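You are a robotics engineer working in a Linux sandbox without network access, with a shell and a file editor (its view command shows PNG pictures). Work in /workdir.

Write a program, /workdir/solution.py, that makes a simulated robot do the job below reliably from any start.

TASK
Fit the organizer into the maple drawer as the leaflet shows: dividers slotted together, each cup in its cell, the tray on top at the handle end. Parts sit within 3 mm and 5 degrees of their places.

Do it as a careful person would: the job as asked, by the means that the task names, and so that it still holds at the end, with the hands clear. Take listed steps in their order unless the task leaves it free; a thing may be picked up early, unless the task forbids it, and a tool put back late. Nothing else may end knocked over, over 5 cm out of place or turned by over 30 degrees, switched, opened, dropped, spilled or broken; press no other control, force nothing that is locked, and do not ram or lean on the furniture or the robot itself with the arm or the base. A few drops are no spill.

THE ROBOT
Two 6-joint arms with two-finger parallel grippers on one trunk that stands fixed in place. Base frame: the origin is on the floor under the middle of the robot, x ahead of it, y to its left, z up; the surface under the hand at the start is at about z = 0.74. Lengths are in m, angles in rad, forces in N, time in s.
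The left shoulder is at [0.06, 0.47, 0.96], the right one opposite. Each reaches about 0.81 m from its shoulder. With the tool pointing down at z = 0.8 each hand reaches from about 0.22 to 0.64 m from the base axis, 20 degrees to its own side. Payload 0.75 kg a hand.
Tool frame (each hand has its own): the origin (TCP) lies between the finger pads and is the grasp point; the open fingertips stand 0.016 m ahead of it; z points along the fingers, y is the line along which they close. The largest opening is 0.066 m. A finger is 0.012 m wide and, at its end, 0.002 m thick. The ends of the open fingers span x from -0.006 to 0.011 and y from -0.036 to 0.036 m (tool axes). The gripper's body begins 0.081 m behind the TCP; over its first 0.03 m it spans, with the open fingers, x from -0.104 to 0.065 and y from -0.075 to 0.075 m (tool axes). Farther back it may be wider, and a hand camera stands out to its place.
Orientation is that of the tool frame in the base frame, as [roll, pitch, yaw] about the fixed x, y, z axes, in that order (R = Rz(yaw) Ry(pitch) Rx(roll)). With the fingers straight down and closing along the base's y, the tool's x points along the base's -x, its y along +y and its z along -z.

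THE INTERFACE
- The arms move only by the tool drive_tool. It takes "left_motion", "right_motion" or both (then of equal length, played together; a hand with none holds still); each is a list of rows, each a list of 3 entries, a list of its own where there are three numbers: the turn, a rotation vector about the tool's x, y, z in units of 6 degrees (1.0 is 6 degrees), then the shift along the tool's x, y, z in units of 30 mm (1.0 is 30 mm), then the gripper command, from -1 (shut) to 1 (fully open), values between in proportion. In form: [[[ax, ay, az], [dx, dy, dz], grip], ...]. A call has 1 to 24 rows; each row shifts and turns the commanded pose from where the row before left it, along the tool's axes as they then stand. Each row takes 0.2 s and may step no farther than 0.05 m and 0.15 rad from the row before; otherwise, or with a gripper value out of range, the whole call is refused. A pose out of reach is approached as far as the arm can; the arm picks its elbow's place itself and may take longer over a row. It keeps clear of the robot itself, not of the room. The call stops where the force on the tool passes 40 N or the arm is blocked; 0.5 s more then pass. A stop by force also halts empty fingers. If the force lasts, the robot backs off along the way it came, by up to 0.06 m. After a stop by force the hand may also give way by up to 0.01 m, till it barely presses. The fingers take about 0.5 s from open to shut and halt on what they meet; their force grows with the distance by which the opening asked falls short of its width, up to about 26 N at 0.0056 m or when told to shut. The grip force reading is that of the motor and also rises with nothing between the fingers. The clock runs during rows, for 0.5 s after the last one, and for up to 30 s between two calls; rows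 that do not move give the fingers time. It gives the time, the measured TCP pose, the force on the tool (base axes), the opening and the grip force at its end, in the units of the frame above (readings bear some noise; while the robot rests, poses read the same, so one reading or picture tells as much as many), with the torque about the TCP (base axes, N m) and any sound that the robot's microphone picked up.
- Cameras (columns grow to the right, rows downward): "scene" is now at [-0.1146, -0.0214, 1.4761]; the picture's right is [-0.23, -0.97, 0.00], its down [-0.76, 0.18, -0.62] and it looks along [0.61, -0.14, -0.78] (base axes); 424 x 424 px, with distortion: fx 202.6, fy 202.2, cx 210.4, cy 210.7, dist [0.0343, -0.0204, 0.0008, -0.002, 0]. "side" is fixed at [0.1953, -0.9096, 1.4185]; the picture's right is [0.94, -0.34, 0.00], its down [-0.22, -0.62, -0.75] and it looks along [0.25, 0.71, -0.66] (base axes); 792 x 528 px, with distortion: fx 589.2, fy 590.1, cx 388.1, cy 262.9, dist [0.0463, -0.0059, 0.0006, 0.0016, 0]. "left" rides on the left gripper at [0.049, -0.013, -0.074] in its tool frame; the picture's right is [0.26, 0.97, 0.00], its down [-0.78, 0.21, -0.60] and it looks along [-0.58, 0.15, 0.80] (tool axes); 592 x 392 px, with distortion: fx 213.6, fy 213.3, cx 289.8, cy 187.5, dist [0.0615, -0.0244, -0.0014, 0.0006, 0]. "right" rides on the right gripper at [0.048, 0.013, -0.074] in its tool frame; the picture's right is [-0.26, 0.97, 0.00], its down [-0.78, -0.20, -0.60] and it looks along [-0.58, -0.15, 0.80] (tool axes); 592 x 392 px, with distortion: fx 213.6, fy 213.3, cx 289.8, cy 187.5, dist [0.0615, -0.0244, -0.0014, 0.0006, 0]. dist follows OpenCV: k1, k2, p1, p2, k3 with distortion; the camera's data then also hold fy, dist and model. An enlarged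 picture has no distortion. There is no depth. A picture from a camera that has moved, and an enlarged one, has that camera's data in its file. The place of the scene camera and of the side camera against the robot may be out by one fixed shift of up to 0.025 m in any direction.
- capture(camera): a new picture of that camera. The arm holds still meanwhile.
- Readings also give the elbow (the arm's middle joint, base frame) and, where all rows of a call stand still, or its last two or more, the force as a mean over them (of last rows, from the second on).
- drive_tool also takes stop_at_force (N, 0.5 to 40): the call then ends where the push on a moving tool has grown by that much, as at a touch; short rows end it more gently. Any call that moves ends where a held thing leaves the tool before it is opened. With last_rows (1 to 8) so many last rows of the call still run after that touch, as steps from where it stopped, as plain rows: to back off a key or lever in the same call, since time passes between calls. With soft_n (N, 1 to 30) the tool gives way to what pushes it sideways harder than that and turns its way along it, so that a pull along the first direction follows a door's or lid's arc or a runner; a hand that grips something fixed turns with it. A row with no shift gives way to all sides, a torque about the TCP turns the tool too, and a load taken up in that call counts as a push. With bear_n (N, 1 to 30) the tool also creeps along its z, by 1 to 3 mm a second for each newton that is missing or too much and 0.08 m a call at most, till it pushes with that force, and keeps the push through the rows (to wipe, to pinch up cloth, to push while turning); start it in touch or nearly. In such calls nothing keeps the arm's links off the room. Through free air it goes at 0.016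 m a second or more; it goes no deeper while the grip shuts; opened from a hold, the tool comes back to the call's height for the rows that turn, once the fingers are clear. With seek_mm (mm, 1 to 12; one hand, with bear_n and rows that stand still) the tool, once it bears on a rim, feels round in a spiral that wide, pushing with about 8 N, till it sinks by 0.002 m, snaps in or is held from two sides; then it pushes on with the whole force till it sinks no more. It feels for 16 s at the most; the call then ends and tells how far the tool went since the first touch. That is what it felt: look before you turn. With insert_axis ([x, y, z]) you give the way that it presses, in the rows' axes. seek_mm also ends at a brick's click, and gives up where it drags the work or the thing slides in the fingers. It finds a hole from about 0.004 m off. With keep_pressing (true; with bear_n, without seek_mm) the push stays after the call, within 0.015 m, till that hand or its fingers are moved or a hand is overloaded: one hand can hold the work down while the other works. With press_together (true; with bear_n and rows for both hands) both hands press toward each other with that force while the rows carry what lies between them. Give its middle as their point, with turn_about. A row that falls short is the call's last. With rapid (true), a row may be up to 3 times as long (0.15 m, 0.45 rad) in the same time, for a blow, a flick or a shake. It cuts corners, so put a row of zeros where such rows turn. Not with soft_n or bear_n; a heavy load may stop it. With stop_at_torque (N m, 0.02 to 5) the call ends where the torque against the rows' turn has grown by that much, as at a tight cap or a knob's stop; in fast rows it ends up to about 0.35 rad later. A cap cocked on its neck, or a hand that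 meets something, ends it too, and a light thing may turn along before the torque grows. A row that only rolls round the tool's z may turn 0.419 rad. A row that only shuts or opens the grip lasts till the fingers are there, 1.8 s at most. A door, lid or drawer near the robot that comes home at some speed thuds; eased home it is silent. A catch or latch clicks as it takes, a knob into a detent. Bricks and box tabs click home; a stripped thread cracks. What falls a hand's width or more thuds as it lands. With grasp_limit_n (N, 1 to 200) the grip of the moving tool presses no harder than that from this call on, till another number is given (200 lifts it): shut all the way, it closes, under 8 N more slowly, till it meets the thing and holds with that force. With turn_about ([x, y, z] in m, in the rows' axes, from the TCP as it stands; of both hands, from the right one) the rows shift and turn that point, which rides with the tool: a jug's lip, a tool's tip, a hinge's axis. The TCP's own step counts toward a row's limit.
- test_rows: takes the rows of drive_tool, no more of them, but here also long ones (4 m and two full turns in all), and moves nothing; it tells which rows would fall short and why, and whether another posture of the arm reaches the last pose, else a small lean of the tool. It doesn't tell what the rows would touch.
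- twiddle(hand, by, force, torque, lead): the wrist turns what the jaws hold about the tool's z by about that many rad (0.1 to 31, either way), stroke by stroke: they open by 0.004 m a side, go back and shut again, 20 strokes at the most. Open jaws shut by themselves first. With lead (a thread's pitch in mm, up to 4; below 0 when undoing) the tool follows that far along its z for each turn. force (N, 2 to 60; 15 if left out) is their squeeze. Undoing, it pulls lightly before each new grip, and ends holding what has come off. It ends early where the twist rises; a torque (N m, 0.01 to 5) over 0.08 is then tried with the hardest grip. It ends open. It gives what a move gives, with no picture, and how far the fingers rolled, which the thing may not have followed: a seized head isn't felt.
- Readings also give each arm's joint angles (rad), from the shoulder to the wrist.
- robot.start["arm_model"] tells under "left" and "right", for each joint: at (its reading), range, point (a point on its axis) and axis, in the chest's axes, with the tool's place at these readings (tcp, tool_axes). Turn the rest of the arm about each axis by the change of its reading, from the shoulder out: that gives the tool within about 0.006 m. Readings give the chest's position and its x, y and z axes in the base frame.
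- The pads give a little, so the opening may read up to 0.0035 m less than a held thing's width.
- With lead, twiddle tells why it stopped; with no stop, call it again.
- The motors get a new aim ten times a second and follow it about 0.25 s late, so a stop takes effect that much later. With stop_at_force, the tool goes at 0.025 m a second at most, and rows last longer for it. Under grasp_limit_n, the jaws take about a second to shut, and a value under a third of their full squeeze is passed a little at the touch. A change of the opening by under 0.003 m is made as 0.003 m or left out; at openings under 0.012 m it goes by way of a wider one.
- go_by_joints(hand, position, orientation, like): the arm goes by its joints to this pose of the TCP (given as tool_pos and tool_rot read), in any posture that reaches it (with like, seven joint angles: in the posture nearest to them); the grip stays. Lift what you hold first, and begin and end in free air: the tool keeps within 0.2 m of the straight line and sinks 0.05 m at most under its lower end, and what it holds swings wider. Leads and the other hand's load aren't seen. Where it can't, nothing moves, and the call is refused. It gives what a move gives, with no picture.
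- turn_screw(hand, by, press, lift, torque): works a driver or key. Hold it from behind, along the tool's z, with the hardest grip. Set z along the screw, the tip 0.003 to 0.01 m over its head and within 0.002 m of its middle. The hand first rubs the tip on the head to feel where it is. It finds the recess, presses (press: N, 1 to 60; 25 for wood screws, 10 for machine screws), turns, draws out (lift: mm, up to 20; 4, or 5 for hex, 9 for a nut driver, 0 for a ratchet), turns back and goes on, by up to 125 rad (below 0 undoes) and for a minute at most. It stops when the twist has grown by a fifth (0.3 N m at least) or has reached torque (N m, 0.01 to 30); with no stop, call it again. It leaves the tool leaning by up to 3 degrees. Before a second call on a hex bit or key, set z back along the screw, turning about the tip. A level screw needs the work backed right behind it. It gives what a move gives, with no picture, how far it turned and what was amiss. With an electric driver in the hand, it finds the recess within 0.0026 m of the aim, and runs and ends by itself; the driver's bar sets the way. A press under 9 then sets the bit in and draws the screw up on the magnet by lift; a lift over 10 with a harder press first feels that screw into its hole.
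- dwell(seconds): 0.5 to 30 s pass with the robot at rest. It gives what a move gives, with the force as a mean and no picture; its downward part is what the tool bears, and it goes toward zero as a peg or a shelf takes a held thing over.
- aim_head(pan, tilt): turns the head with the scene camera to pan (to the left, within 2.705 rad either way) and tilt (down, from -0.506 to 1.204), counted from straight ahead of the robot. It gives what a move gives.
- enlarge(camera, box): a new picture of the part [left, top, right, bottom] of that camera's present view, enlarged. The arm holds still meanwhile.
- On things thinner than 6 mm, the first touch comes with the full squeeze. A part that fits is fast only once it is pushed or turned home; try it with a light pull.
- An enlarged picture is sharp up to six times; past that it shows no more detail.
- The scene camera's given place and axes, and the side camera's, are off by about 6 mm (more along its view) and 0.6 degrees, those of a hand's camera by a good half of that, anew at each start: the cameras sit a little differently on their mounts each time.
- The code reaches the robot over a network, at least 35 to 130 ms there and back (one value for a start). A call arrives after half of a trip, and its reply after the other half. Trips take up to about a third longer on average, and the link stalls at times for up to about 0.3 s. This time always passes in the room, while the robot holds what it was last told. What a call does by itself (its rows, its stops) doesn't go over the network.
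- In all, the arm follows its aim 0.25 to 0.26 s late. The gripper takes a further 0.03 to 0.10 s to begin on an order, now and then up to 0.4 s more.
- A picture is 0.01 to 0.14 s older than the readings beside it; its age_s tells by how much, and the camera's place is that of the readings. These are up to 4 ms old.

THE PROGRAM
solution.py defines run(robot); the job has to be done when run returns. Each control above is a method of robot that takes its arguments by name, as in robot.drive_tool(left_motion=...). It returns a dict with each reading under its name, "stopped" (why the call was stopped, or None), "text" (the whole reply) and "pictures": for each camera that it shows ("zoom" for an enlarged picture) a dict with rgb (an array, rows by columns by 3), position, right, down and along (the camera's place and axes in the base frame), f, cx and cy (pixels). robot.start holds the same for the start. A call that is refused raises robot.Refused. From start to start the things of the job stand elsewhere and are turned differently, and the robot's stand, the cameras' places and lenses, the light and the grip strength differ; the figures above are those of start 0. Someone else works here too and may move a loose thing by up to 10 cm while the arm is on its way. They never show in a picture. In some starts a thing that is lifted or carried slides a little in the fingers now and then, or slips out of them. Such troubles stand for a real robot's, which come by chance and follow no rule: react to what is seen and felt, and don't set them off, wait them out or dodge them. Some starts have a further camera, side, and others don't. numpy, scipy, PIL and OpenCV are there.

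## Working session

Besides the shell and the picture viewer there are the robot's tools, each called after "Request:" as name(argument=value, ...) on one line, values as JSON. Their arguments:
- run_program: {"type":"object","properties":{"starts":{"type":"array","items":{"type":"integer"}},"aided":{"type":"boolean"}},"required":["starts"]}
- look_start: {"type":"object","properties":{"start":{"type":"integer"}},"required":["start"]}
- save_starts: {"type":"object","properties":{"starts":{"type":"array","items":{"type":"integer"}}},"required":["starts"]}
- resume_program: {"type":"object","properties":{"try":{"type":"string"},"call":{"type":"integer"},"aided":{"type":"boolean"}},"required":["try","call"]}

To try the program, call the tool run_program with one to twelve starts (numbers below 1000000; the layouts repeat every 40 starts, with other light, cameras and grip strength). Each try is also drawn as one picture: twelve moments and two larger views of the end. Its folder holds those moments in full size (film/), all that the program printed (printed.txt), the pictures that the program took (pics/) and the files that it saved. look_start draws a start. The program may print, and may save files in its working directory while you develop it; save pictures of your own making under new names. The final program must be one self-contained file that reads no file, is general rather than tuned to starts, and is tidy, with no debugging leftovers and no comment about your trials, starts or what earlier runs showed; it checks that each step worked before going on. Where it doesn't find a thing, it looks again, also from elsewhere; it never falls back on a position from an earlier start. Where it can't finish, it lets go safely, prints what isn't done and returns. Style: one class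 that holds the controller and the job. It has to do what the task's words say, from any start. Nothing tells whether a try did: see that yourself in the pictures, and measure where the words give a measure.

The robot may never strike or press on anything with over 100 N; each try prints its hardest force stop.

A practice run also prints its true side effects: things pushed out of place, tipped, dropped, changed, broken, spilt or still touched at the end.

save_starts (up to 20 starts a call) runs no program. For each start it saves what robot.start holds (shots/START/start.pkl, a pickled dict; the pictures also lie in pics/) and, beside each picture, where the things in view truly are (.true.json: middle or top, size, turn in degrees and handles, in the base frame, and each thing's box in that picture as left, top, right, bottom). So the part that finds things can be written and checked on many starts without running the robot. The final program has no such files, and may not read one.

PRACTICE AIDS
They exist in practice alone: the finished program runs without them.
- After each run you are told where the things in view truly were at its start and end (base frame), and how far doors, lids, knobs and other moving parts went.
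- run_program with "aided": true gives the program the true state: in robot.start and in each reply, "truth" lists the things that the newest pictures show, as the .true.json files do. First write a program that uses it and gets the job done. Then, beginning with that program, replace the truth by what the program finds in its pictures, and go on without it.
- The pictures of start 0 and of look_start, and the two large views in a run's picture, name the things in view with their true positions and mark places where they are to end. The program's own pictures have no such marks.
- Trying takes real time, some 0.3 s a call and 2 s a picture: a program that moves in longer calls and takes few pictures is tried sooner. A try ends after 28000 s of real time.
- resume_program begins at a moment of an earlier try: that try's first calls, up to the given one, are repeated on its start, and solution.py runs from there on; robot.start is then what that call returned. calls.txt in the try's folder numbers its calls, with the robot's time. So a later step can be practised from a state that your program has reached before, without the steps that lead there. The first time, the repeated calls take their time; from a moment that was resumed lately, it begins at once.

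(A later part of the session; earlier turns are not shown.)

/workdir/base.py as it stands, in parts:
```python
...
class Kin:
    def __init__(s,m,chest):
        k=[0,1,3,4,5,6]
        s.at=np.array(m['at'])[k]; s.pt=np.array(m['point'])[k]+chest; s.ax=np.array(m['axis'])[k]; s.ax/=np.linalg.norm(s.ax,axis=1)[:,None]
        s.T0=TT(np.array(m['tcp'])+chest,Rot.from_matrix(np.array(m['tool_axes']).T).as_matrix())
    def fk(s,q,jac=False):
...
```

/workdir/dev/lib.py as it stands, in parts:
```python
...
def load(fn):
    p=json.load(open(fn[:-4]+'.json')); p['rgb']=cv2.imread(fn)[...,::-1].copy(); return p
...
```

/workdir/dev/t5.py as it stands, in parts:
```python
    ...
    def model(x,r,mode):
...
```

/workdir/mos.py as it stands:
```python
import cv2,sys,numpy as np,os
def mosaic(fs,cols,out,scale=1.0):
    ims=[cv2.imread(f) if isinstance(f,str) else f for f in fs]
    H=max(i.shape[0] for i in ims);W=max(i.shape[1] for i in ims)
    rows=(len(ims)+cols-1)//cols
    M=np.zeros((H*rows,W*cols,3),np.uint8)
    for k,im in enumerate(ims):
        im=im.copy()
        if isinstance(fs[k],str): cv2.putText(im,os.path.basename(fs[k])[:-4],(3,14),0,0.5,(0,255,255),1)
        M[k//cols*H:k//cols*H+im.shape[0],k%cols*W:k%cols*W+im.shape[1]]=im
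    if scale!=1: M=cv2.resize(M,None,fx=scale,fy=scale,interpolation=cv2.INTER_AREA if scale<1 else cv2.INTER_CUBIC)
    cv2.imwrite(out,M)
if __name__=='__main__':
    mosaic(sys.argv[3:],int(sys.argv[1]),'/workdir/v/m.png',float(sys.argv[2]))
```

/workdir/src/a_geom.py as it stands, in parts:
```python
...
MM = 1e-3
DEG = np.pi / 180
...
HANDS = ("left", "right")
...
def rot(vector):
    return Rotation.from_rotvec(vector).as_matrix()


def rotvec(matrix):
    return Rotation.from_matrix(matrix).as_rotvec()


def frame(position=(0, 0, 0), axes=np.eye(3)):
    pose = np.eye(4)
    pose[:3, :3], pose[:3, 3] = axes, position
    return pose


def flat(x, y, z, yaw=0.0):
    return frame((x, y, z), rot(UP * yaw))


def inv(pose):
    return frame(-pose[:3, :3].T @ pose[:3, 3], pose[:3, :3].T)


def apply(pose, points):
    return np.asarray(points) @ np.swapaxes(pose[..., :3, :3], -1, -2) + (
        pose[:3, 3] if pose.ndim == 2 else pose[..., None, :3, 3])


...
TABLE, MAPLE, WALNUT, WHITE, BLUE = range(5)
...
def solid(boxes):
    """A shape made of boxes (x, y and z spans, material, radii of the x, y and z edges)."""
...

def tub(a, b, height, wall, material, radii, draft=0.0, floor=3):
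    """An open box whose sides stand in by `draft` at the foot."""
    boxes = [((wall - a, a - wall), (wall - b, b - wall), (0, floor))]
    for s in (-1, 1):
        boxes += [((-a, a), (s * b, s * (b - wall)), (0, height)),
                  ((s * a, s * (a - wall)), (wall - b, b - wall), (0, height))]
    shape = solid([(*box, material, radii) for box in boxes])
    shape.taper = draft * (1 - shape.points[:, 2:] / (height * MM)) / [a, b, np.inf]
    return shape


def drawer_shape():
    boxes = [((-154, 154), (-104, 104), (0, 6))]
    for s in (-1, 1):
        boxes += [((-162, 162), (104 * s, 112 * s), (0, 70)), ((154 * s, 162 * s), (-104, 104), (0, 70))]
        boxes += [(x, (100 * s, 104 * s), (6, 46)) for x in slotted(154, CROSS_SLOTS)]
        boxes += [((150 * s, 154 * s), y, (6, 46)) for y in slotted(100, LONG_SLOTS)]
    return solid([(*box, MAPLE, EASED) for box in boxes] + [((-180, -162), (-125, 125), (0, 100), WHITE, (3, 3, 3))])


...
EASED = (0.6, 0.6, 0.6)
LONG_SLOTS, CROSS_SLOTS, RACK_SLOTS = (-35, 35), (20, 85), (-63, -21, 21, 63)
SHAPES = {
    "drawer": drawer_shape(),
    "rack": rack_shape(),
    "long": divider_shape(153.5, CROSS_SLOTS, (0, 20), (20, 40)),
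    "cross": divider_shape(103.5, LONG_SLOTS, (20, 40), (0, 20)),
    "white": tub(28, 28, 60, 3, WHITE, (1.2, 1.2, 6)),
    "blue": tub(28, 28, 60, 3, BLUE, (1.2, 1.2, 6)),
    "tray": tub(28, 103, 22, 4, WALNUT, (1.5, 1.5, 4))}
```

```bash
cd /workdir/src && python3 - <<'E'
s=open('a_geom.py').read()
s=s.replace("def tub(a, b, height, wall, material, radii, draft=0.0, floor=3):","def tub(a, b, height, wall, floor, draft, material, radii):")
s=s.replace('tub(28, 28, 60, 3, WHITE, (1.2, 1.2, 6))','tub(28, 28, 60, 3, 2.5, 2, WHITE, (1, 1, 6))').replace('tub(28, 28, 60, 3, BLUE, (1.2, 1.2, 6))','tub(28, 28, 60, 3, 2.5, 2, BLUE, (1, 1, 6))').replace('tub(28, 103, 22, 4, WALNUT, (1.5, 1.5, 4))','tub(28, 103, 22, 4, 4.5, 0, WALNUT, (1.3, 1.3, 2))')
s=s.replace("""    return solid([(*box, MAPLE, EASED) for box in boxes] + [((-180, -162), (-125, 125), (0, 100), WHITE, (3, 3, 3))])""","""    front = [((-180, -162), (-125, 125), (0, 100), WHITE, (3, 3, 3)), ((-217, -205), (-60, 60), (44, 56), WHITE, (6, 6, 6))]
    return solid([(*box, MAPLE, EASED) for box in boxes] + front)""")
s=s.replace("""def apply(pose, points):
    return np.asarray(points) @ np.swapaxes(pose[..., :3, :3], -1, -2) + (
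        pose[:3, 3] if pose.ndim == 2 else pose[..., None, :3, 3])""","""def apply(pose, points):
    \"\"\"Points carried by a pose, or by each of a stack of poses.\"\"\"
    shift = pose[:3, 3] if pose.ndim == 2 else pose[..., None, :3, 3]
    return np.asarray(points) @ np.swapaxes(pose[..., :3, :3], -1, -2) + shift""")
open('a_geom.py','w').write(s)
E
cat > c_arm.py <<'E'


# ---------------------------------------------------------------- arms

JOINTS = [0, 1, 3, 4, 5, 6]
FINGERTIP = np.array([5, 0, 16]) * MM
FULL_OPENING = 0.066


def links(chain, angles):
    """How each of the six links has moved from where it is with all joints at zero."""
    turns = rot((angles[..., None] * chain.axes).reshape(-1, 3)).reshape(*angles.shape, 3, 3)
    poses = np.zeros((*angles.shape, 4, 4))
    poses[..., :3, :3], poses[..., 3, 3] = turns, 1
    poses[..., :3, 3] = chain.points - (turns @ chain.points[..., None])[..., 0]
    for k in range(1, 6):
        poses[..., k, :, :] = poses[..., k - 1, :, :] @ poses[..., k, :, :]
    return poses


def forward(chain, angles):
    return links(chain, angles)[..., 5, :, :] @ chain.tool


def screws(chain, angles):
    """The joints' axes as twists about the base frame's origin, in columns."""
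    poses = links(chain, angles)
    axes = (poses[:, :3, :3] @ chain.axes[..., None])[..., 0]
    return np.c_[np.cross(apply(poses, chain.points[:, None])[:, 0], axes), axes].T


def make_chain(model, chest):
    axes, points, angles, limits = (np.array(model[key])[JOINTS] for key in ("axis", "point", "at", "range"))
    chain = Record(axes=axes / np.linalg.norm(axes, axis=1, keepdims=True), points=points + chest)
    back = links(chain, -angles)
    return Record(axes=(back[:, :3, :3] @ chain.axes[..., None])[..., 0], limits=limits,
                  points=apply(back, chain.points[:, None])[:, 0],
                  tool=back[5] @ frame(model["tcp"] + chest, rot(rotvec(np.transpose(model["tool_axes"])))))


def inverse(chain, poses):
    """The joint angles, elbow up, for tool poses; the elbow is straight where they are out of reach."""
    shoulder, elbow, wrist = chain.points[[1, 2, 4]]
    motion = (poses @ inv(chain.tool)).reshape(-1, 4, 4)
    x, y, z = (apply(motion, wrist[None])[:, 0] - shoulder).T
    upper, lower = elbow - shoulder, wrist - elbow
    a, b = np.linalg.norm(upper), np.linalg.norm(lower)
    bend = np.arccos(np.clip((x * x + y * y + z * z - a * a - b * b) / (2 * a * b), -1, 1))
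    rise = np.arctan2(np.hypot(x, y), z) - np.arctan2(b * np.sin(bend), a + b * np.cos(bend))
    angles = np.zeros((len(motion), 6))
    angles[:, 0] = np.arctan2(y, x) * np.sign(chain.axes[0, 2])
    angles[:, 1] = rise - np.arctan2(upper[0], upper[2])
    angles[:, 2] = rise + bend - np.arctan2(lower[0], lower[2]) - angles[:, 1]
    basis = np.c_[chain.axes[3], chain.axes[4], np.cross(chain.axes[3], chain.axes[4])]
    rest = basis.T @ np.swapaxes(links(chain, angles)[:, 2, :3, :3], 1, 2) @ motion[:, :3, :3] @ basis
    angles[:, 3] = np.arctan2(rest[:, 1, 0], -rest[:, 2, 0])
    angles[:, 4] = np.arccos(np.clip(rest[:, 0, 0], -1, 1))
    angles[:, 5] = np.arctan2(rest[:, 0, 1], rest[:, 0, 2]) * np.sign(chain.axes[5] @ chain.axes[3])
    return angles.reshape(*poses.shape[:-2], 6)


def strain(chain, angles):
    """How awkward a posture is; infinite near the ends of the joints' travel or of the reach."""
    low, high = chain.limits.T + [[0.08], [-0.08]]
    low[2], low[3], high[3], low[4] = 0.5, -2.0, 2.0, 0.25
    cost = (np.maximum(1.0 - angles[..., 2], 0) / 0.35) ** 2 + 0.3 * angles[..., 3] ** 2 + 4 * np.maximum(np.abs(angles[..., 5]) - 2.6, 0) ** 2
    return np.where(((angles > low) & (angles < high)).all(-1), cost, np.inf)


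def wedge(near, far, gap=6):
    """Points on the hull of two rectangles (x span, y span, z), given in mm."""
    ends = np.array([[[x, y, z] for x in xs for y in ys] for xs, ys, z in (near, far)], float).reshape(2, 2, 2, 3)
    counts = [int(np.linalg.norm(np.diff(ends, axis=k), axis=-1).max() / gap) + 2 for k in range(3)]
    grid = np.array(list(product(*(np.linspace(0, 1, count) for count in counts))))
    weights = np.stack([1 - grid, grid], 2)[(grid % 1 == 0).any(1)]
    return np.einsum("na,nb,nc,abci->ni", weights[:, 0], weights[:, 1], weights[:, 2], ends) * MM


FINGER = [wedge(((0, 10), (0, 2), 16), ((-23, 24), (6, 26), -42), 5), wedge(((-26, 27), (6, 27), -42), ((-28, 29), (8, 28), -78), 10)]
PALM = [wedge(((-21, 21), (-77, 77), -78), ((-21, 21), (-77, 77), -104), 12),
        wedge(((-39, 33), (-30, 30), -87), ((-39, 25), (-30, 30), -220), 15),
        wedge(((-104, -96), (-22, 22), -95), ((-114, -39), (-22, 22), -122), 12),
        wedge(((-114, -39), (-22, 22), -122), ((-85, -39), (-22, 22), -142), 15)]
LENS = wedge(((50, 60), (3, 23), -69), ((36, 68), (3, 23), -90), 10)


def gripper(hand, opening):
    """The gripper's convex pieces as points in the tool's frame; the two fingers' ends come first."""
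    fingers = [(piece + [0, opening / 2, 0]) * [1, side, 1] for piece in FINGER for side in (-1, 1)]
    return fingers + PALM + [LENS * [1, 1 if hand == "right" else -1, 1]]


def gripper_points(hand, opening):
    """The gripper's points and the room that each is to be given."""
    points = np.vstack(gripper(hand, opening))
    return points, np.interp(points[:, 2], [-0.08, 0.0], [7 * MM, 2 * MM])


def distance(points, bodies, far=0.03):
    """Each point's distance from the nearest body, negative inside, and `far` at the most."""
    result = np.full(points.shape[:-1], far)
    for shape, pose in bodies:
        local = apply(inv(pose), points)
        near = ((local > shape.low.min(0) - far) & (local < shape.high.max(0) + far)).all(-1)
        local, best = local[near], result[near]
        for low, high in zip(shape.low, shape.high):
            out = np.maximum(low - local, local - high)
            best = np.minimum(best, np.linalg.norm(np.maximum(out, 0), axis=1) + np.minimum(out.max(1), 0))
        result[near] = best
    return result


def block(x, y, z):
    return Record(low=np.array([[x[0], y[0], z[0]]]), high=np.array([[x[1], y[1], z[1]]])), np.eye(4)


# ---------------------------------------------------------------- grasps and places

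def make_grasps(kind):
    """Every way to hold a part: the tool's pose in the part's frame, the width held and the opening to come with."""
    x, y, z = np.eye(3)
    leans = np.arange(-50, 51, 5)
    spots = []  # fingertips' place, closing axis, the side that the hand comes from, width, opening
    if kind in ("long", "cross"):
        half = SHAPES[kind].high[:, 0].max() / MM
        for a in np.arange(-140, 141, 10):
            if abs(a) < half - 10 and all(abs(a - slot) > 9 for slot in (CROSS_SLOTS if kind == "long" else LONG_SLOTS)):
                spots.append(((a, 0, 17), y, z, 6, 26))
                if a % 20 == 0:
                    spots += [((a, -1.5 * s, 20), z, s * y, 40, 60) for s in (-1, 1)]
    elif kind == "tray":
        for a in np.arange(-80, 81, 20):
            spots += [((0, a, 6), x, z, 56, 66), ((0, a, 16), x, -z, 56, 66)]
            spots += [((26 * s, a, 9), x, z, 4, 22) for s in (-1, 1)]
            spots += [((14 * s, a, 11), z, s * x, 22, 44) for s in (-1, 1)]
    else:
        for across, other in ((x, y), (y, x)):
            spots += [(44 * z, across, z, 55, 66), (16 * z, across, -z, 53, 66)]
            spots += [(44 * z + 26 * s * across, across, z, 3, 22) for s in (-1, 1)]
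            spots += [(25 * z + 8 * s * other, across, s * other, 54, 66) for s in (-1, 1)]
    poses, sizes = [], []
    for (tip, closing, side, width, opening), lean, flip in product(spots, leans, (-1, 1)):
        axes = np.c_[np.cross(flip * closing, -side), flip * closing, -side] @ rot(y * lean * DEG)
        poses.append(frame(np.array(tip) * MM, axes) @ frame(-FINGERTIP))
        sizes.append((width * MM, opening * MM))
    return Record(pose=np.array(poses), width=np.array(sizes)[:, 0], opening=np.array(sizes)[:, 1])


# Each part's kind and its place in the drawer, in the leaflet's order.
PLAN = {
    "first long divider": ("long", flat(0, -0.035, 0.006)),
    "second long divider": ("long", flat(0, 0.035, 0.006)),
    "first cross divider": ("cross", flat(0.085, 0, 0.006, 90 * DEG)),
    "second cross divider": ("cross", flat(0.020, 0, 0.006, 90 * DEG)),
    "white cup": ("white", flat(0.0525, 0.069, 0.006)),
    "blue cup": ("blue", flat(0.0525, -0.069, 0.006)),
    "tray": ("tray", flat(-0.100, 0, 0.046))}
SYMMETRY = {"drawer": 1, "rack": 1, "long": 1, "cross": 2, "white": 4, "blue": 4, "tray": 2}


def alike(kind, pose):
    """The poses in which a part looks as it does in this one."""
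    return [pose @ flat(0, 0, 0, 2 * np.pi * k / SYMMETRY[kind]) for k in range(SYMMETRY[kind])]
E
cd ../dev && cat > t12.py <<'E'
from lib import *
st=pickle.load(open('/workdir/shots/0/start.pkl','rb'))
ch={h:make_chain(st['arm_model'][h],np.array(st['chest position'])) for h in HANDS}
rng=np.random.default_rng(0)
for h in HANDS:
    c=ch[h]; print(h,np.round(c.axes,3).tolist(),np.round(c.points,4).tolist())
    q=np.array([.3,.4,1.2,0,1.3,0])+rng.uniform(-1,1,(200,6))*[1,.4,.6,1,.7,3]
    T=forward(c,q); q2=inverse(c,T); print(np.abs(q2-q).max(0),np.abs(forward(c,q2)-T).max())
    print(forward(c,np.array(st[h+'_joint angles'])[JOINTS])[:3,3],st[h+'_tool_pos'])
print([len(p) for p in gripper('left',.02)], {k:len(make_grasps(k).pose) for k in('long','cross','white','tray')})
# in-hand pose in run 007
L=pickle.load(open('/workdir/runs/007_start10/log.pkl','rb'))
for l in L['log']:
    r=l['r']; print(l['kind'],l['tag'],r['left_tool_pos'],r['left_tool_rot'],r['left_grip_width'],[ (t['centre'],t['yaw'],t['tilt']) for t in (l.get('truth') or []) if t['name']=='long divider' and t['centre'][2]>.77]) if l['kind']=='pic' else None
E
python3 t12.py
```

```text
left [[0.0, 0.0, -1.0], [0.0, 1.0, -0.0], [0.0, 1.0, -0.0], [0.0, -0.0, -1.0], [0.0, 1.0, 0.0], [0.0, -0.0, -1.0]] [[0.0598, 0.47, 0.9119], [0.0598, 0.47, 0.9599], [0.1193, 0.47, 1.2599], [0.1193, 0.47, 1.4599], [0.1193, 0.47, 1.5599], [0.1193, 0.47, 1.6646]]
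[0.    0.    0.001 0.001 0.    0.001] 0.00020311414285186305
[0.346 0.067 0.972] [0.3459, 0.0667, 0.9725]
right [[0.0, 0.0, 1.0], [-0.0, 1.0, 0.0], [-0.0, 1.0, 0.0], [-0.0, -0.0, 1.0], [-0.0, 1.0, 0.0], [-0.0, -0.0, 1.0]] [[0.0598, -0.47, 0.9119], [0.0598, -0.47, 0.9599], [0.1193, -0.47, 1.2599], [0.1193, -0.47, 1.4599], [0.1193, -0.47, 1.5599], [0.1193, -0.47, 1.6647]]
[0.    0.001 0.001 0.    0.    0.   ] 0.0001104258783239942
[ 0.431 -0.36   1.043] [0.4311, -0.3597, 1.0432]
[522, 522, 110, 110, 208, 232, 190, 92, 68] {'long': 2184, 'cross': 1218, 'white': 504, 'tray': 2268}
pic left [0.4191, 0.3403, 0.9302] [-3.128, 0.001, -3.128] 0.0299 []
pic left [0.4208, 0.3391, 0.8308] [-3.126, 0.0, -3.126] 0.0299 []
pic left [0.4216, 0.3383, 0.7879] [-3.126, 0.002, -3.124] 0.0299 []
pic left [0.4218, 0.3391, 0.787] [-3.128, 0.001, -3.117] 0.0053 []
pic left [0.4135, 0.3424, 0.9152] [-3.14, -0.03, -3.122] 0.0049 [([0.412, 0.347, 0.895], -1.0, 4)]
pic sidezoom [0.4135, 0.3424, 0.9152] [-3.14, -0.03, -3.122] 0.0049 [([0.413, 0.347, 0.895], -1.0, 4)]
pic left [0.4665, 0.0467, 0.9069] [-3.135, 0.0, 1.941] 0.0049 [([0.458, 0.063, 0.865], -68.0, 6)]
pic left [0.4648, 0.0475, 0.8576] [-3.126, -0.025, 1.939] 0.0049 [([0.467, 0.055, 0.838], -68.0, 20)]
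pic leftzoom [0.4648, 0.0475, 0.8576] [-3.126, -0.025, 1.939] 0.0049 [([0.467, 0.055, 0.838], -68.0, 19)]
pic scenezoom [0.4648, 0.0475, 0.8576] [-3.126, -0.025, 1.939] 0.0049 [([0.467, 0.056, 0.838], -68.0, 20)]
pic sidezoom [0.4648, 0.0475, 0.8576] [-3.126, -0.025, 1.939] 0.0049 [([0.466, 0.056, 0.838], -68.0, 20)]
pic jt [0.3985, 0.0819, 0.8747] [-3.119, -0.03, 1.935] 0.0049 [([0.415, 0.075, 0.876], -70.0, 16)]
pic jt [0.3902, 0.0802, 0.8759] [-3.096, -0.031, 1.939] 0.0049 [([0.392, 0.09, 0.854], -70.0, 21)]
pic jt [0.3835, 0.0746, 0.8705] [-3.077, -0.044, 1.939] 0.0049 [([0.385, 0.085, 0.848], -71.0, 21)]
pic jt [0.3859, 0.0728, 0.87] [-3.086, -0.031, 1.932] 0.0049 [([0.388, 0.083, 0.848], -71.0, 21)]
pic jt [0.3949, 0.079, 0.8749] [-3.115, -0.023, 1.936] 0.0049 [([0.397, 0.089, 0.853], -70.0, 20)]
pic jt [0.4021, 0.0839, 0.8833] [-3.138, -0.007, 1.936] 0.0049 [([0.405, 0.093, 0.861], -70.0, 19)]
pic jt [0.4095, 0.0885, 0.8924] [3.116, 0.005, 1.936] 0.0049 [([0.413, 0.098, 0.871], -69.0, 19)]
pic jt [0.4163, 0.0941, 0.9012] [3.089, 0.019, 1.939] 0.0049 [([0.42, 0.103, 0.88], -69.0, 19)]
pic jt [0.4134, 0.0922, 0.9014] [3.109, 0.024, 1.943] 0.0049 [([0.417, 0.101, 0.879], -69.0, 18)]
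pic jt [0.4051, 0.0891, 0.8942] [3.131, 0.007, 1.942] 0.0049 [([0.408, 0.098, 0.872], -69.0, 19)]
```

```bash
cd /workdir && ls && ls src dev && wc -l src/* && cat src/a_geom.py
```

```text
base.py
dev
e1.py
e2.py
e3.py
e4.py
e5.py
mk.sh
mos.py
pics
reach.py
rect.py
runs
shots
solution.py
src
start0
summ.py
v
dev:
cal.pkl
lib.py
t1.py
t10.py
t11.py
t12.py
t2.py
t3.py
t4.py
t5.py
t6.py
t7.py
t8.py
t9.py
util.py
vis.py

src:
a_geom.py
b_vision.py
c_arm.py
  157 src/a_geom.py
  197 src/b_vision.py
  163 src/c_arm.py
  517 total
"""Fit the organizer into the maple drawer: dividers, cups, then the tray.

The parts are known by their drawings. Their edges are matched in the pictures,
and one Kalman filter keeps their poses together with the errors of the cameras
and of the arms' joints. Every step is planned on that estimate and then checked.
"""
from itertools import product
from types import SimpleNamespace as Record

import cv2
import numpy as np
from scipy.spatial import cKDTree
from scipy.spatial.transform import Rotation

MM = 1e-3
DEG = np.pi / 180
UP = np.array([0.0, 0.0, 1.0])
HANDS = ("left", "right")
TABLE_Z = 0.74
WORK_AREA = ((0.22, 0.82), (-0.76, 0.58))


# ---------------------------------------------------------------- rigid motions

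def rot(vector):
    return Rotation.from_rotvec(vector).as_matrix()


def rotvec(matrix):
    return Rotation.from_matrix(matrix).as_rotvec()


def frame(position=(0, 0, 0), axes=np.eye(3)):
    pose = np.eye(4)
    pose[:3, :3], pose[:3, 3] = axes, position
    return pose


def flat(x, y, z, yaw=0.0):
    return frame((x, y, z), rot(UP * yaw))


def inv(pose):
    return frame(-pose[:3, :3].T @ pose[:3, 3], pose[:3, :3].T)


def apply(pose, points):
    """Points carried by a pose, or by each of a stack of poses."""
    shift = pose[:3, 3] if pose.ndim == 2 else pose[..., None, :3, 3]
    return np.asarray(points) @ np.swapaxes(pose[..., :3, :3], -1, -2) + shift


def nudge(pose, twist):
    """The pose shifted, and turned about its own origin, in base axes."""
    return frame(pose[:3, 3] + twist[:3], rot(twist[3:]) @ pose[:3, :3])


def offset(start, end):
    """The twist that nudges one pose onto another."""
    return np.r_[end[:3, 3] - start[:3, 3], rotvec(end[:3, :3] @ start[:3, :3].T)]


def lifted(pose, height):
    return frame(UP * height) @ pose


def adjoint(pose):
    """Carries a twist from the pose's own frame to the base frame."""
    axes = pose[:3, :3]
    return np.block([[axes, np.cross(pose[:3, 3], axes.T).T], [np.zeros((3, 3)), axes]])


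# ---------------------------------------------------------------- the parts' drawings (mm)

TABLE, MAPLE, WALNUT, WHITE, BLUE = range(5)
# Brightness, yellowness and blueness of each material's side and top, against the table's.
LOOKS = np.array([
    [[0.0, 0.0, 0.0], [0.0, 0.0, 0.0]],
    [[-0.15, 0.09, -0.19], [0.45, 0.08, 0.0]],
    [[-1.0, -0.02, 0.05], [-0.2, -0.04, 0.09]],
    [[0.15, 0.02, 0.33], [0.7, 0.03, 0.23]],
    [[-0.6, 0.0, 1.37], [-0.05, 0.01, 1.02]]])
LOOK_SPREAD = np.array([0.45, 0.07, 0.3])


def solid(boxes):
    """A shape made of boxes (x, y and z spans, material, radii of the x, y and z edges)."""
    spans = np.array([box[:3] for box in boxes], float) * MM
    low, high = spans.min(2), spans.max(2)
    edges = []
    for lo, hi, box in zip(low, high, boxes):
        for a, one, two in product(range(3), (-1, 1), (-1, 1)):
            along, b, c = np.roll(np.eye(3), -a, 0)
            b, c = b * one, c * two
            corner = np.where(b + c > 0, hi, lo) * (1 - along)
            points = corner + np.arange(lo[a] + 1.5 * MM, hi[a] - 1.4 * MM, MM)[:, None] * along
            probes = points[:, None, None] + 0.2 * MM * np.array([b + c, b - c, c - b, -b - c])[:, None]
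            filled = ((probes > low) & (probes < high)).all(3).any(2).sum(1)
            trim = max(box[4][:a] + box[4][a + 1:]) * MM
            keep = (filled % 2 == 1) & (points[:, a] > low[:, a].min() + trim) & (points[:, a] < high[:, a].max() - trim)
            rest = np.tile(np.r_[along, b, c, len(edges)], (len(points), 1))
            edges.append(np.c_[points, rest, (filled == 1) * box[4][a] * MM][keep])
    edges = np.vstack(edges)
    return Record(low=low, high=high, material=np.array([box[3] for box in boxes]), boxes=boxes,
                  points=edges[:, :3], along=edges[:, 3:6], faces=edges[:, 6:12].reshape(-1, 2, 3),
                  edge=edges[:, 12].astype(int), taper=np.zeros((len(edges), 3)), radius=edges[:, 13],
                  corners=np.array(list(product(*zip(low.min(0), high.max(0))))))


def slotted(half, slots):
    """The spans that slots of 7 mm leave of a length."""
    ends = [-half] + [slot + side for slot in slots for side in (-3.5, 3.5)] + [half]
    return list(zip(ends[::2], ends[1::2]))


def tub(a, b, height, wall, floor, draft, material, radii):
    """An open box whose sides stand in by `draft` at the foot."""
    boxes = [((wall - a, a - wall), (wall - b, b - wall), (0, floor))]
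    for s in (-1, 1):
        boxes += [((-a, a), (s * b, s * (b - wall)), (0, height)),
                  ((s * a, s * (a - wall)), (wall - b, b - wall), (0, height))]
    shape = solid([(*box, material, radii) for box in boxes])
    shape.taper = draft * (1 - shape.points[:, 2:] / (height * MM)) / [a, b, np.inf]
    return shape


def drawer_shape():
    boxes = [((-154, 154), (-104, 104), (0, 6))]
    for s in (-1, 1):
        boxes += [((-162, 162), (104 * s, 112 * s), (0, 70)), ((154 * s, 162 * s), (-104, 104), (0, 70))]
        boxes += [(x, (100 * s, 104 * s), (6, 46)) for x in slotted(154, CROSS_SLOTS)]
        boxes += [((150 * s, 154 * s), y, (6, 46)) for y in slotted(100, LONG_SLOTS)]
    front = [((-180, -162), (-125, 125), (0, 100), WHITE, (3, 3, 3)), ((-217, -205), (-60, 60), (44, 56), WHITE, (6, 6, 6))]
    return solid([(*box, MAPLE, EASED) for box in boxes] + front)


def divider_shape(half, slots, whole, notched):
    boxes = [((-half, half), (-3, 3), whole)] + [(x, (-3, 3), notched) for x in slotted(half, slots)]
    return solid([(*box, WALNUT, EASED) for box in boxes])


def rack_shape():
    boxes = [((-150, 150), (-85, 85), (0, 6))]
    boxes += [((64 * s, 76 * s), y, (6, 20)) for s in (-1, 1) for y in slotted(85, RACK_SLOTS)]
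    return solid([(*box, MAPLE, EASED) for box in boxes])


EASED = (0.6, 0.6, 0.6)
LONG_SLOTS, CROSS_SLOTS, RACK_SLOTS = (-35, 35), (20, 85), (-63, -21, 21, 63)
SHAPES = {
    "drawer": drawer_shape(),
    "rack": rack_shape(),
    "long": divider_shape(153.5, CROSS_SLOTS, (0, 20), (20, 40)),
    "cross": divider_shape(103.5, LONG_SLOTS, (20, 40), (0, 20)),
    "white": tub(28, 28, 60, 3, 2.5, 2, WHITE, (1, 1, 6)),
    "blue": tub(28, 28, 60, 3, 2.5, 2, BLUE, (1, 1, 6)),
    "tray": tub(28, 103, 22, 4, 4.5, 0, WALNUT, (1.3, 1.3, 2))}
```

```bash
cd /workdir && cat src/b_vision.py
```

```text
# ---------------------------------------------------------------- pictures

def make_view(picture):
    """A picture without distortion, with its gradients and its colours in log terms."""
    rgb, f = np.ascontiguousarray(picture["rgb"]), picture["f"]
    free = np.ones(rgb.shape[:2], np.uint8)
    if "dist" in picture:
        lens, ideal = (np.array([[f, 0, picture["cx"]], [0, fy, picture["cy"]], [0, 0, 1]]) for fy in (picture["fy"], f))
        maps = cv2.initUndistortRectifyMap(lens, np.array(picture["dist"], float), None, ideal, rgb.shape[1::-1], cv2.CV_32FC1)
        rgb = cv2.remap(rgb, *maps, cv2.INTER_CUBIC, borderMode=cv2.BORDER_REPLICATE)
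        free = cv2.erode(cv2.remap(free, *maps, cv2.INTER_NEAREST), np.ones((3, 3)))
    smooth = cv2.GaussianBlur(rgb.astype(np.float32), (0, 0), 0.8)
    red, green, blue = np.log(smooth + 8).transpose(2, 0, 1)
    bright = (red + green + blue) / 3
    # Shade warms every colour; the terms in `bright` take that out.
    look = np.dstack([bright, green - (red + blue) / 2 + 0.06 * bright, blue - red - 0.45 * bright])
    axes = rot(rotvec(np.array([picture["right"], picture["down"], picture["along"]], float).T))
    return Record(rgb=rgb, f=f, centre=np.array([picture["cx"], picture["cy"]]), free=free,
                  pose=frame(picture["position"], axes),
                  gx=cv2.Sobel(smooth, -1, 1, 0) / 8, gy=cv2.Sobel(smooth, -1, 0, 1) / 8, look=look)


def stitch(tiles):
    """Enlarged pictures of one camera, joined into one."""
    f = np.mean([tile["f"] for tile in tiles])
    centres = np.array([[tile["cx"], tile["cy"]] for tile in tiles])
    centre = centres.max(0)
    size = (centre - centres.min(0) + tiles[0]["rgb"].shape[1::-1]).astype(int)
    rgb = np.zeros((size[1], size[0], 3), np.uint8)
    for tile, own in zip(tiles, centres):
        scale = f / tile["f"]
        cv2.warpAffine(np.ascontiguousarray(tile["rgb"]), np.c_[np.eye(2) * scale, centre - scale * own],
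                       tuple(size.tolist()), rgb, cv2.INTER_LINEAR, cv2.BORDER_TRANSPARENT)
    return dict(tiles[0], rgb=rgb, f=f, cx=centre[0], cy=centre[1])


def project(view, points):
    """The pixels and depths of points."""
    local = apply(inv(view.pose), points)
    return view.centre + view.f * local[..., :2] / np.maximum(local[..., 2:], MM), local[..., 2]


def sample(image, pixels):
    return cv2.remap(image, pixels.astype(np.float32), None, cv2.INTER_LINEAR)


def cast(view, pixels, bodies, shrink=0.0):
    """What the pixels would show: depth, material, face and whether that face looks up."""
    rays = np.c_[(pixels - view.centre) / view.f, np.ones(len(pixels))] @ view.pose[:3, :3].T
    every = np.arange(len(rays))
    depth, material = np.full(len(rays), 9.0), np.full(len(rays), TABLE)
    face, top = np.full(len(rays), -1), np.ones(len(rays), int)
    for k, (shape, pose) in enumerate(bodies):
        eye, way = apply(inv(pose), view.pose[:3, 3]), (rays @ pose[:3, :3])[:, None] + 1e-12
        ends = (shape.low + shrink - eye) / way, (shape.high - shrink - eye) / way
        entry = np.minimum(*ends)
        reach = entry.max(2)
        reach[(reach > np.maximum(*ends).min(2)) | (reach < 0)] = np.inf
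        box = reach.argmin(1)
        hit = reach[every, box] < depth
        axis = entry[every, box].argmax(1)[hit]
        depth[hit], material[hit] = reach[every, box][hit], shape.material[box[hit]]
        face[hit], top[hit] = 3 * k + axis, np.abs(pose[2, axis]) > 0.7
    return depth, material, face, top


def pick(record, keep):
    return Record(**{name: values[keep] for name, values in vars(record).items()})


def spaced(view, points, along, gap):
    """Those points of straight edges that lie in the free part of a view, some pixels apart."""
    pixel, depth = project(view, points)
    tangent = project(view, points + along * MM)[0] - pixel
    step = np.linalg.norm(tangent, axis=1) + 1e-9
    keep = (depth > 0.03) & (pixel > 4).all(1) & (pixel < np.array(view.free.shape[::-1]) - 5).all(1)
    keep[keep] = view.free[pixel[keep, 1].astype(int), pixel[keep, 0].astype(int)]
    keep &= np.diff(np.cumsum(step * keep) // gap, prepend=-1) > 0
    return pick(Record(index=np.arange(len(points)), point=points, pixel=pixel, depth=depth,
                       normal=tangent[:, ::-1] * [-1, 1] / step[:, None]), keep)


def outline(view, targets, others, gap=8, clean=True):
    """The visible edges of the targets, each with the change of colour expected across it."""
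    bodies, parts = targets + others, []
    for k, (shape, pose) in enumerate(targets):
        e = spaced(view, apply(pose, shape.points), shape.along @ pose[:3, :3].T, gap)
        e = pick(e, cast(view, e.pixel, bodies, 0.05 * MM)[0] > e.depth - 0.1 * MM)
        across = np.vstack([e.pixel + side * e.normal for side in (-2, -0.3, 0.3, 2)])
        depth, material, face, top = (values.reshape(4, -1) for values in cast(view, across, bodies))
        jumps = np.diff(depth, axis=0)
        jump = np.sign(jumps[1]) * (np.abs(jumps[1]) > np.abs(jumps[::2]).max(0) + 2 * MM)
        e.change = LOOKS[material[3], top[3]] - LOOKS[material[0], top[0]]
        e.change[:, 0] -= 0.4 * jump * ~e.change.any(1)
        keep = e.change.any(1)
        if clean:
            keep &= (face[0] == face[1]) & (face[2] == face[3]) & (material[0] == material[1]) & (material[2] == material[3])
        # A rounded edge shows where the line of sight grazes it, or else at its middle.
        faces, radius = shape.faces[e.index] @ pose[:3, :3].T, shape.radius[e.index]
        facing = np.einsum("nfi,ni->nf", faces, view.pose[:3, 3] - e.point)
        grazed = facing.prod(1) < 0
        share = np.where(grazed[:, None], np.abs(facing[:, ::-1]), 1.0)
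        share /= np.linalg.norm(share, axis=1, keepdims=True)
        e.point = apply(pose, (shape.points * (1 - shape.taper))[e.index]) + np.einsum("n,nf,nfi->ni", radius, share - 1, faces)
        e.pixel = project(view, e.point)[0]
        e.body, e.edge = np.full(len(keep), k), shape.edge[e.index] + 1000 * k
        parts.append(pick(e, keep & (grazed | (radius < 2.5 * MM))))
    return Record(**{name: np.concatenate([vars(part)[name] for part in parts]) for name in vars(parts[0])})


def agreement(seen, expected):
    """How well a change of colour agrees with the expected one, from -1 to 1."""
    seen, expected = seen / LOOK_SPREAD, expected / LOOK_SPREAD
    return (seen * expected).sum(-1) / np.sqrt(((seen ** 2).sum(-1) + 0.01) * ((expected ** 2).sum(-1) + 0.25))


def edges_near(view, e, reach, keep):
    """For each edge point, the likeliest edges across it in the picture: distances and weights."""
    steps = np.arange(-reach - 3, reach + 4)
    normal, tangent = e.normal[:, None], e.normal[:, None, ::-1] * [1, -1]
    line = e.pixel[:, None] + steps[:, None] * normal
    gx, gy, look, free = (np.mean([sample(image, line + side * tangent) for side in (-3, -1, 1, 3)], 0)
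                          for image in (view.gx, view.gy, view.look, view.free.astype(np.float32)))
    across, along = (np.linalg.norm(gx * way[..., :1] + gy * way[..., 1:], axis=2) for way in (normal, tangent))
    before, here, after = across[:, 2:-4], across[:, 3:-3], across[:, 4:-2]
    peak = (here > before) & (here >= after) & (free[:, 1:-5] > 0.99) & (free[:, 5:-1] > 0.99)
    distance = steps[3:-3] + peak * 0.5 * (before - after) / np.minimum(before - 2 * here + after, -1e-6)
    colour = agreement(look[:, 5:-1] - look[:, 1:-5], e.change[:, None])
    weight = (peak * here ** 2 / (here ** 2 + 12) * np.exp(-0.5 * (along[:, 3:-3] / (0.25 * here + 0.7)) ** 2)
              / (1 + np.exp(0.6 - 6 * colour)))
    best = np.argsort(-weight, 1)[:, :keep]
    return np.take_along_axis(distance, best, 1), np.take_along_axis(weight, best, 1)


def match(view, e, poses, root, state, limit, starts):
    """Slides edge points onto the picture's edges, from several starts, within `limit` pixels.

    The twists of the poses are root @ state, and the state is a priori a unit normal."""
    count = len(e.point)
    pull = np.c_[e.normal * view.f, -(e.normal * (e.pixel - view.centre)).sum(1)] / e.depth[:, None] @ view.pose[:3, :3].T
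    slope = np.zeros((count, len(poses), 6))
    slope[np.arange(count), e.body] = np.c_[pull, np.cross(e.point - np.array(poses)[e.body, :3, 3], pull)]
    slope = slope.reshape(count, -1)
    gain, unit = slope @ root, np.eye(len(state))
    spread = np.percentile(np.linalg.norm(gain, axis=1), 80)
    wide = min(spread, limit)
    distance, weight = edges_near(view, e, int(np.clip(3 * wide + 3, 5, 70)), 6 if wide > 6 else 3)
    _, edge, size = np.unique(e.edge, return_inverse=True, return_counts=True)
    share = size[edge] ** -0.5
    moves = np.random.default_rng(0).normal(size=(starts if wide > 1.2 else 1, len(state))) * wide / spread
    moves[0] = 0
    for blur in np.maximum(max(0.35 * wide, 1.0) * 0.75 ** np.arange(13), 0.9):
        miss = distance - (moves @ gain.T)[..., None]
        odds = weight * np.exp(-0.5 * (miss / blur) ** 2)
        trust = share / (odds.sum(2) + 0.1) / blur ** 2
        curve = (gain.T * (odds.sum(2) * trust)[:, None]) @ gain + unit
        push = ((odds * miss).sum(2) * trust) @ gain - state - moves
        moves = moves + 1.3 * np.linalg.solve(curve, push[..., None])[..., 0]
    score = np.log1p(odds.max(2) / 0.1) @ share - 0.5 * ((state + moves) ** 2).sum(1)
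    results = []
    for k in np.argsort(-score):
        if all(np.abs(gain @ (state + moves[k] - other.state)).mean() > 1.5 for other in results):
            chosen = np.arange(count), odds[k].argmax(1)
            good = odds[k][chosen] / (odds[k][chosen] + 0.1)
            # The points of one edge share their errors, so each edge counts as two readings.
            trust = good / (0.16 + np.bincount(edge, good)[edge] / 2 * (0.06 + (0.2 * MM * view.f / e.depth) ** 2))
            found = state + np.linalg.solve(gain.T * trust @ gain + unit, gain.T * trust @ distance[chosen] - state)
            results.append(Record(state=found, score=score[k], information=slope.T * trust @ slope, edges=e, good=good > 0.6,
                                  miss=distance[chosen]))
        if len(results) == 3:
            break
    return results


def fit(view, targets, others, covariance):
    """The twists that best lay the targets' edges on the picture's, given their prior covariance."""
    values, vectors = np.linalg.eigh(covariance)
    root = vectors * np.sqrt(np.maximum(values, 1e-14))
    beam = [Record(state=np.zeros(len(root)))]
    for limit, starts, keep in ((40, 64, 3), (5, 16, 2), (1.5, 1, 1), (1.0, 1, 1)):
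        results = []
        for guess in beam:
            moved = [(shape, nudge(pose, twist)) for (shape, pose), twist in zip(targets, (root @ guess.state).reshape(-1, 6))]
            e = outline(view, moved, others)
            if len(e.point) >= 8:
                results += match(view, e, [pose for _, pose in moved], root, guess.state, limit, starts)
        if not results:
            return None
        results.sort(key=lambda result: -result.score)
        beam = [result for result in results[:keep] if result.score > 0.7 * results[0].score] or results[:1]
    best = beam[0]
    best.twist = root @ best.state
    best.count = np.bincount(best.edges.body, minlength=len(targets))
    best.share = np.bincount(best.edges.body, best.good, len(targets)) / np.maximum(best.count, 1)
    return best
```

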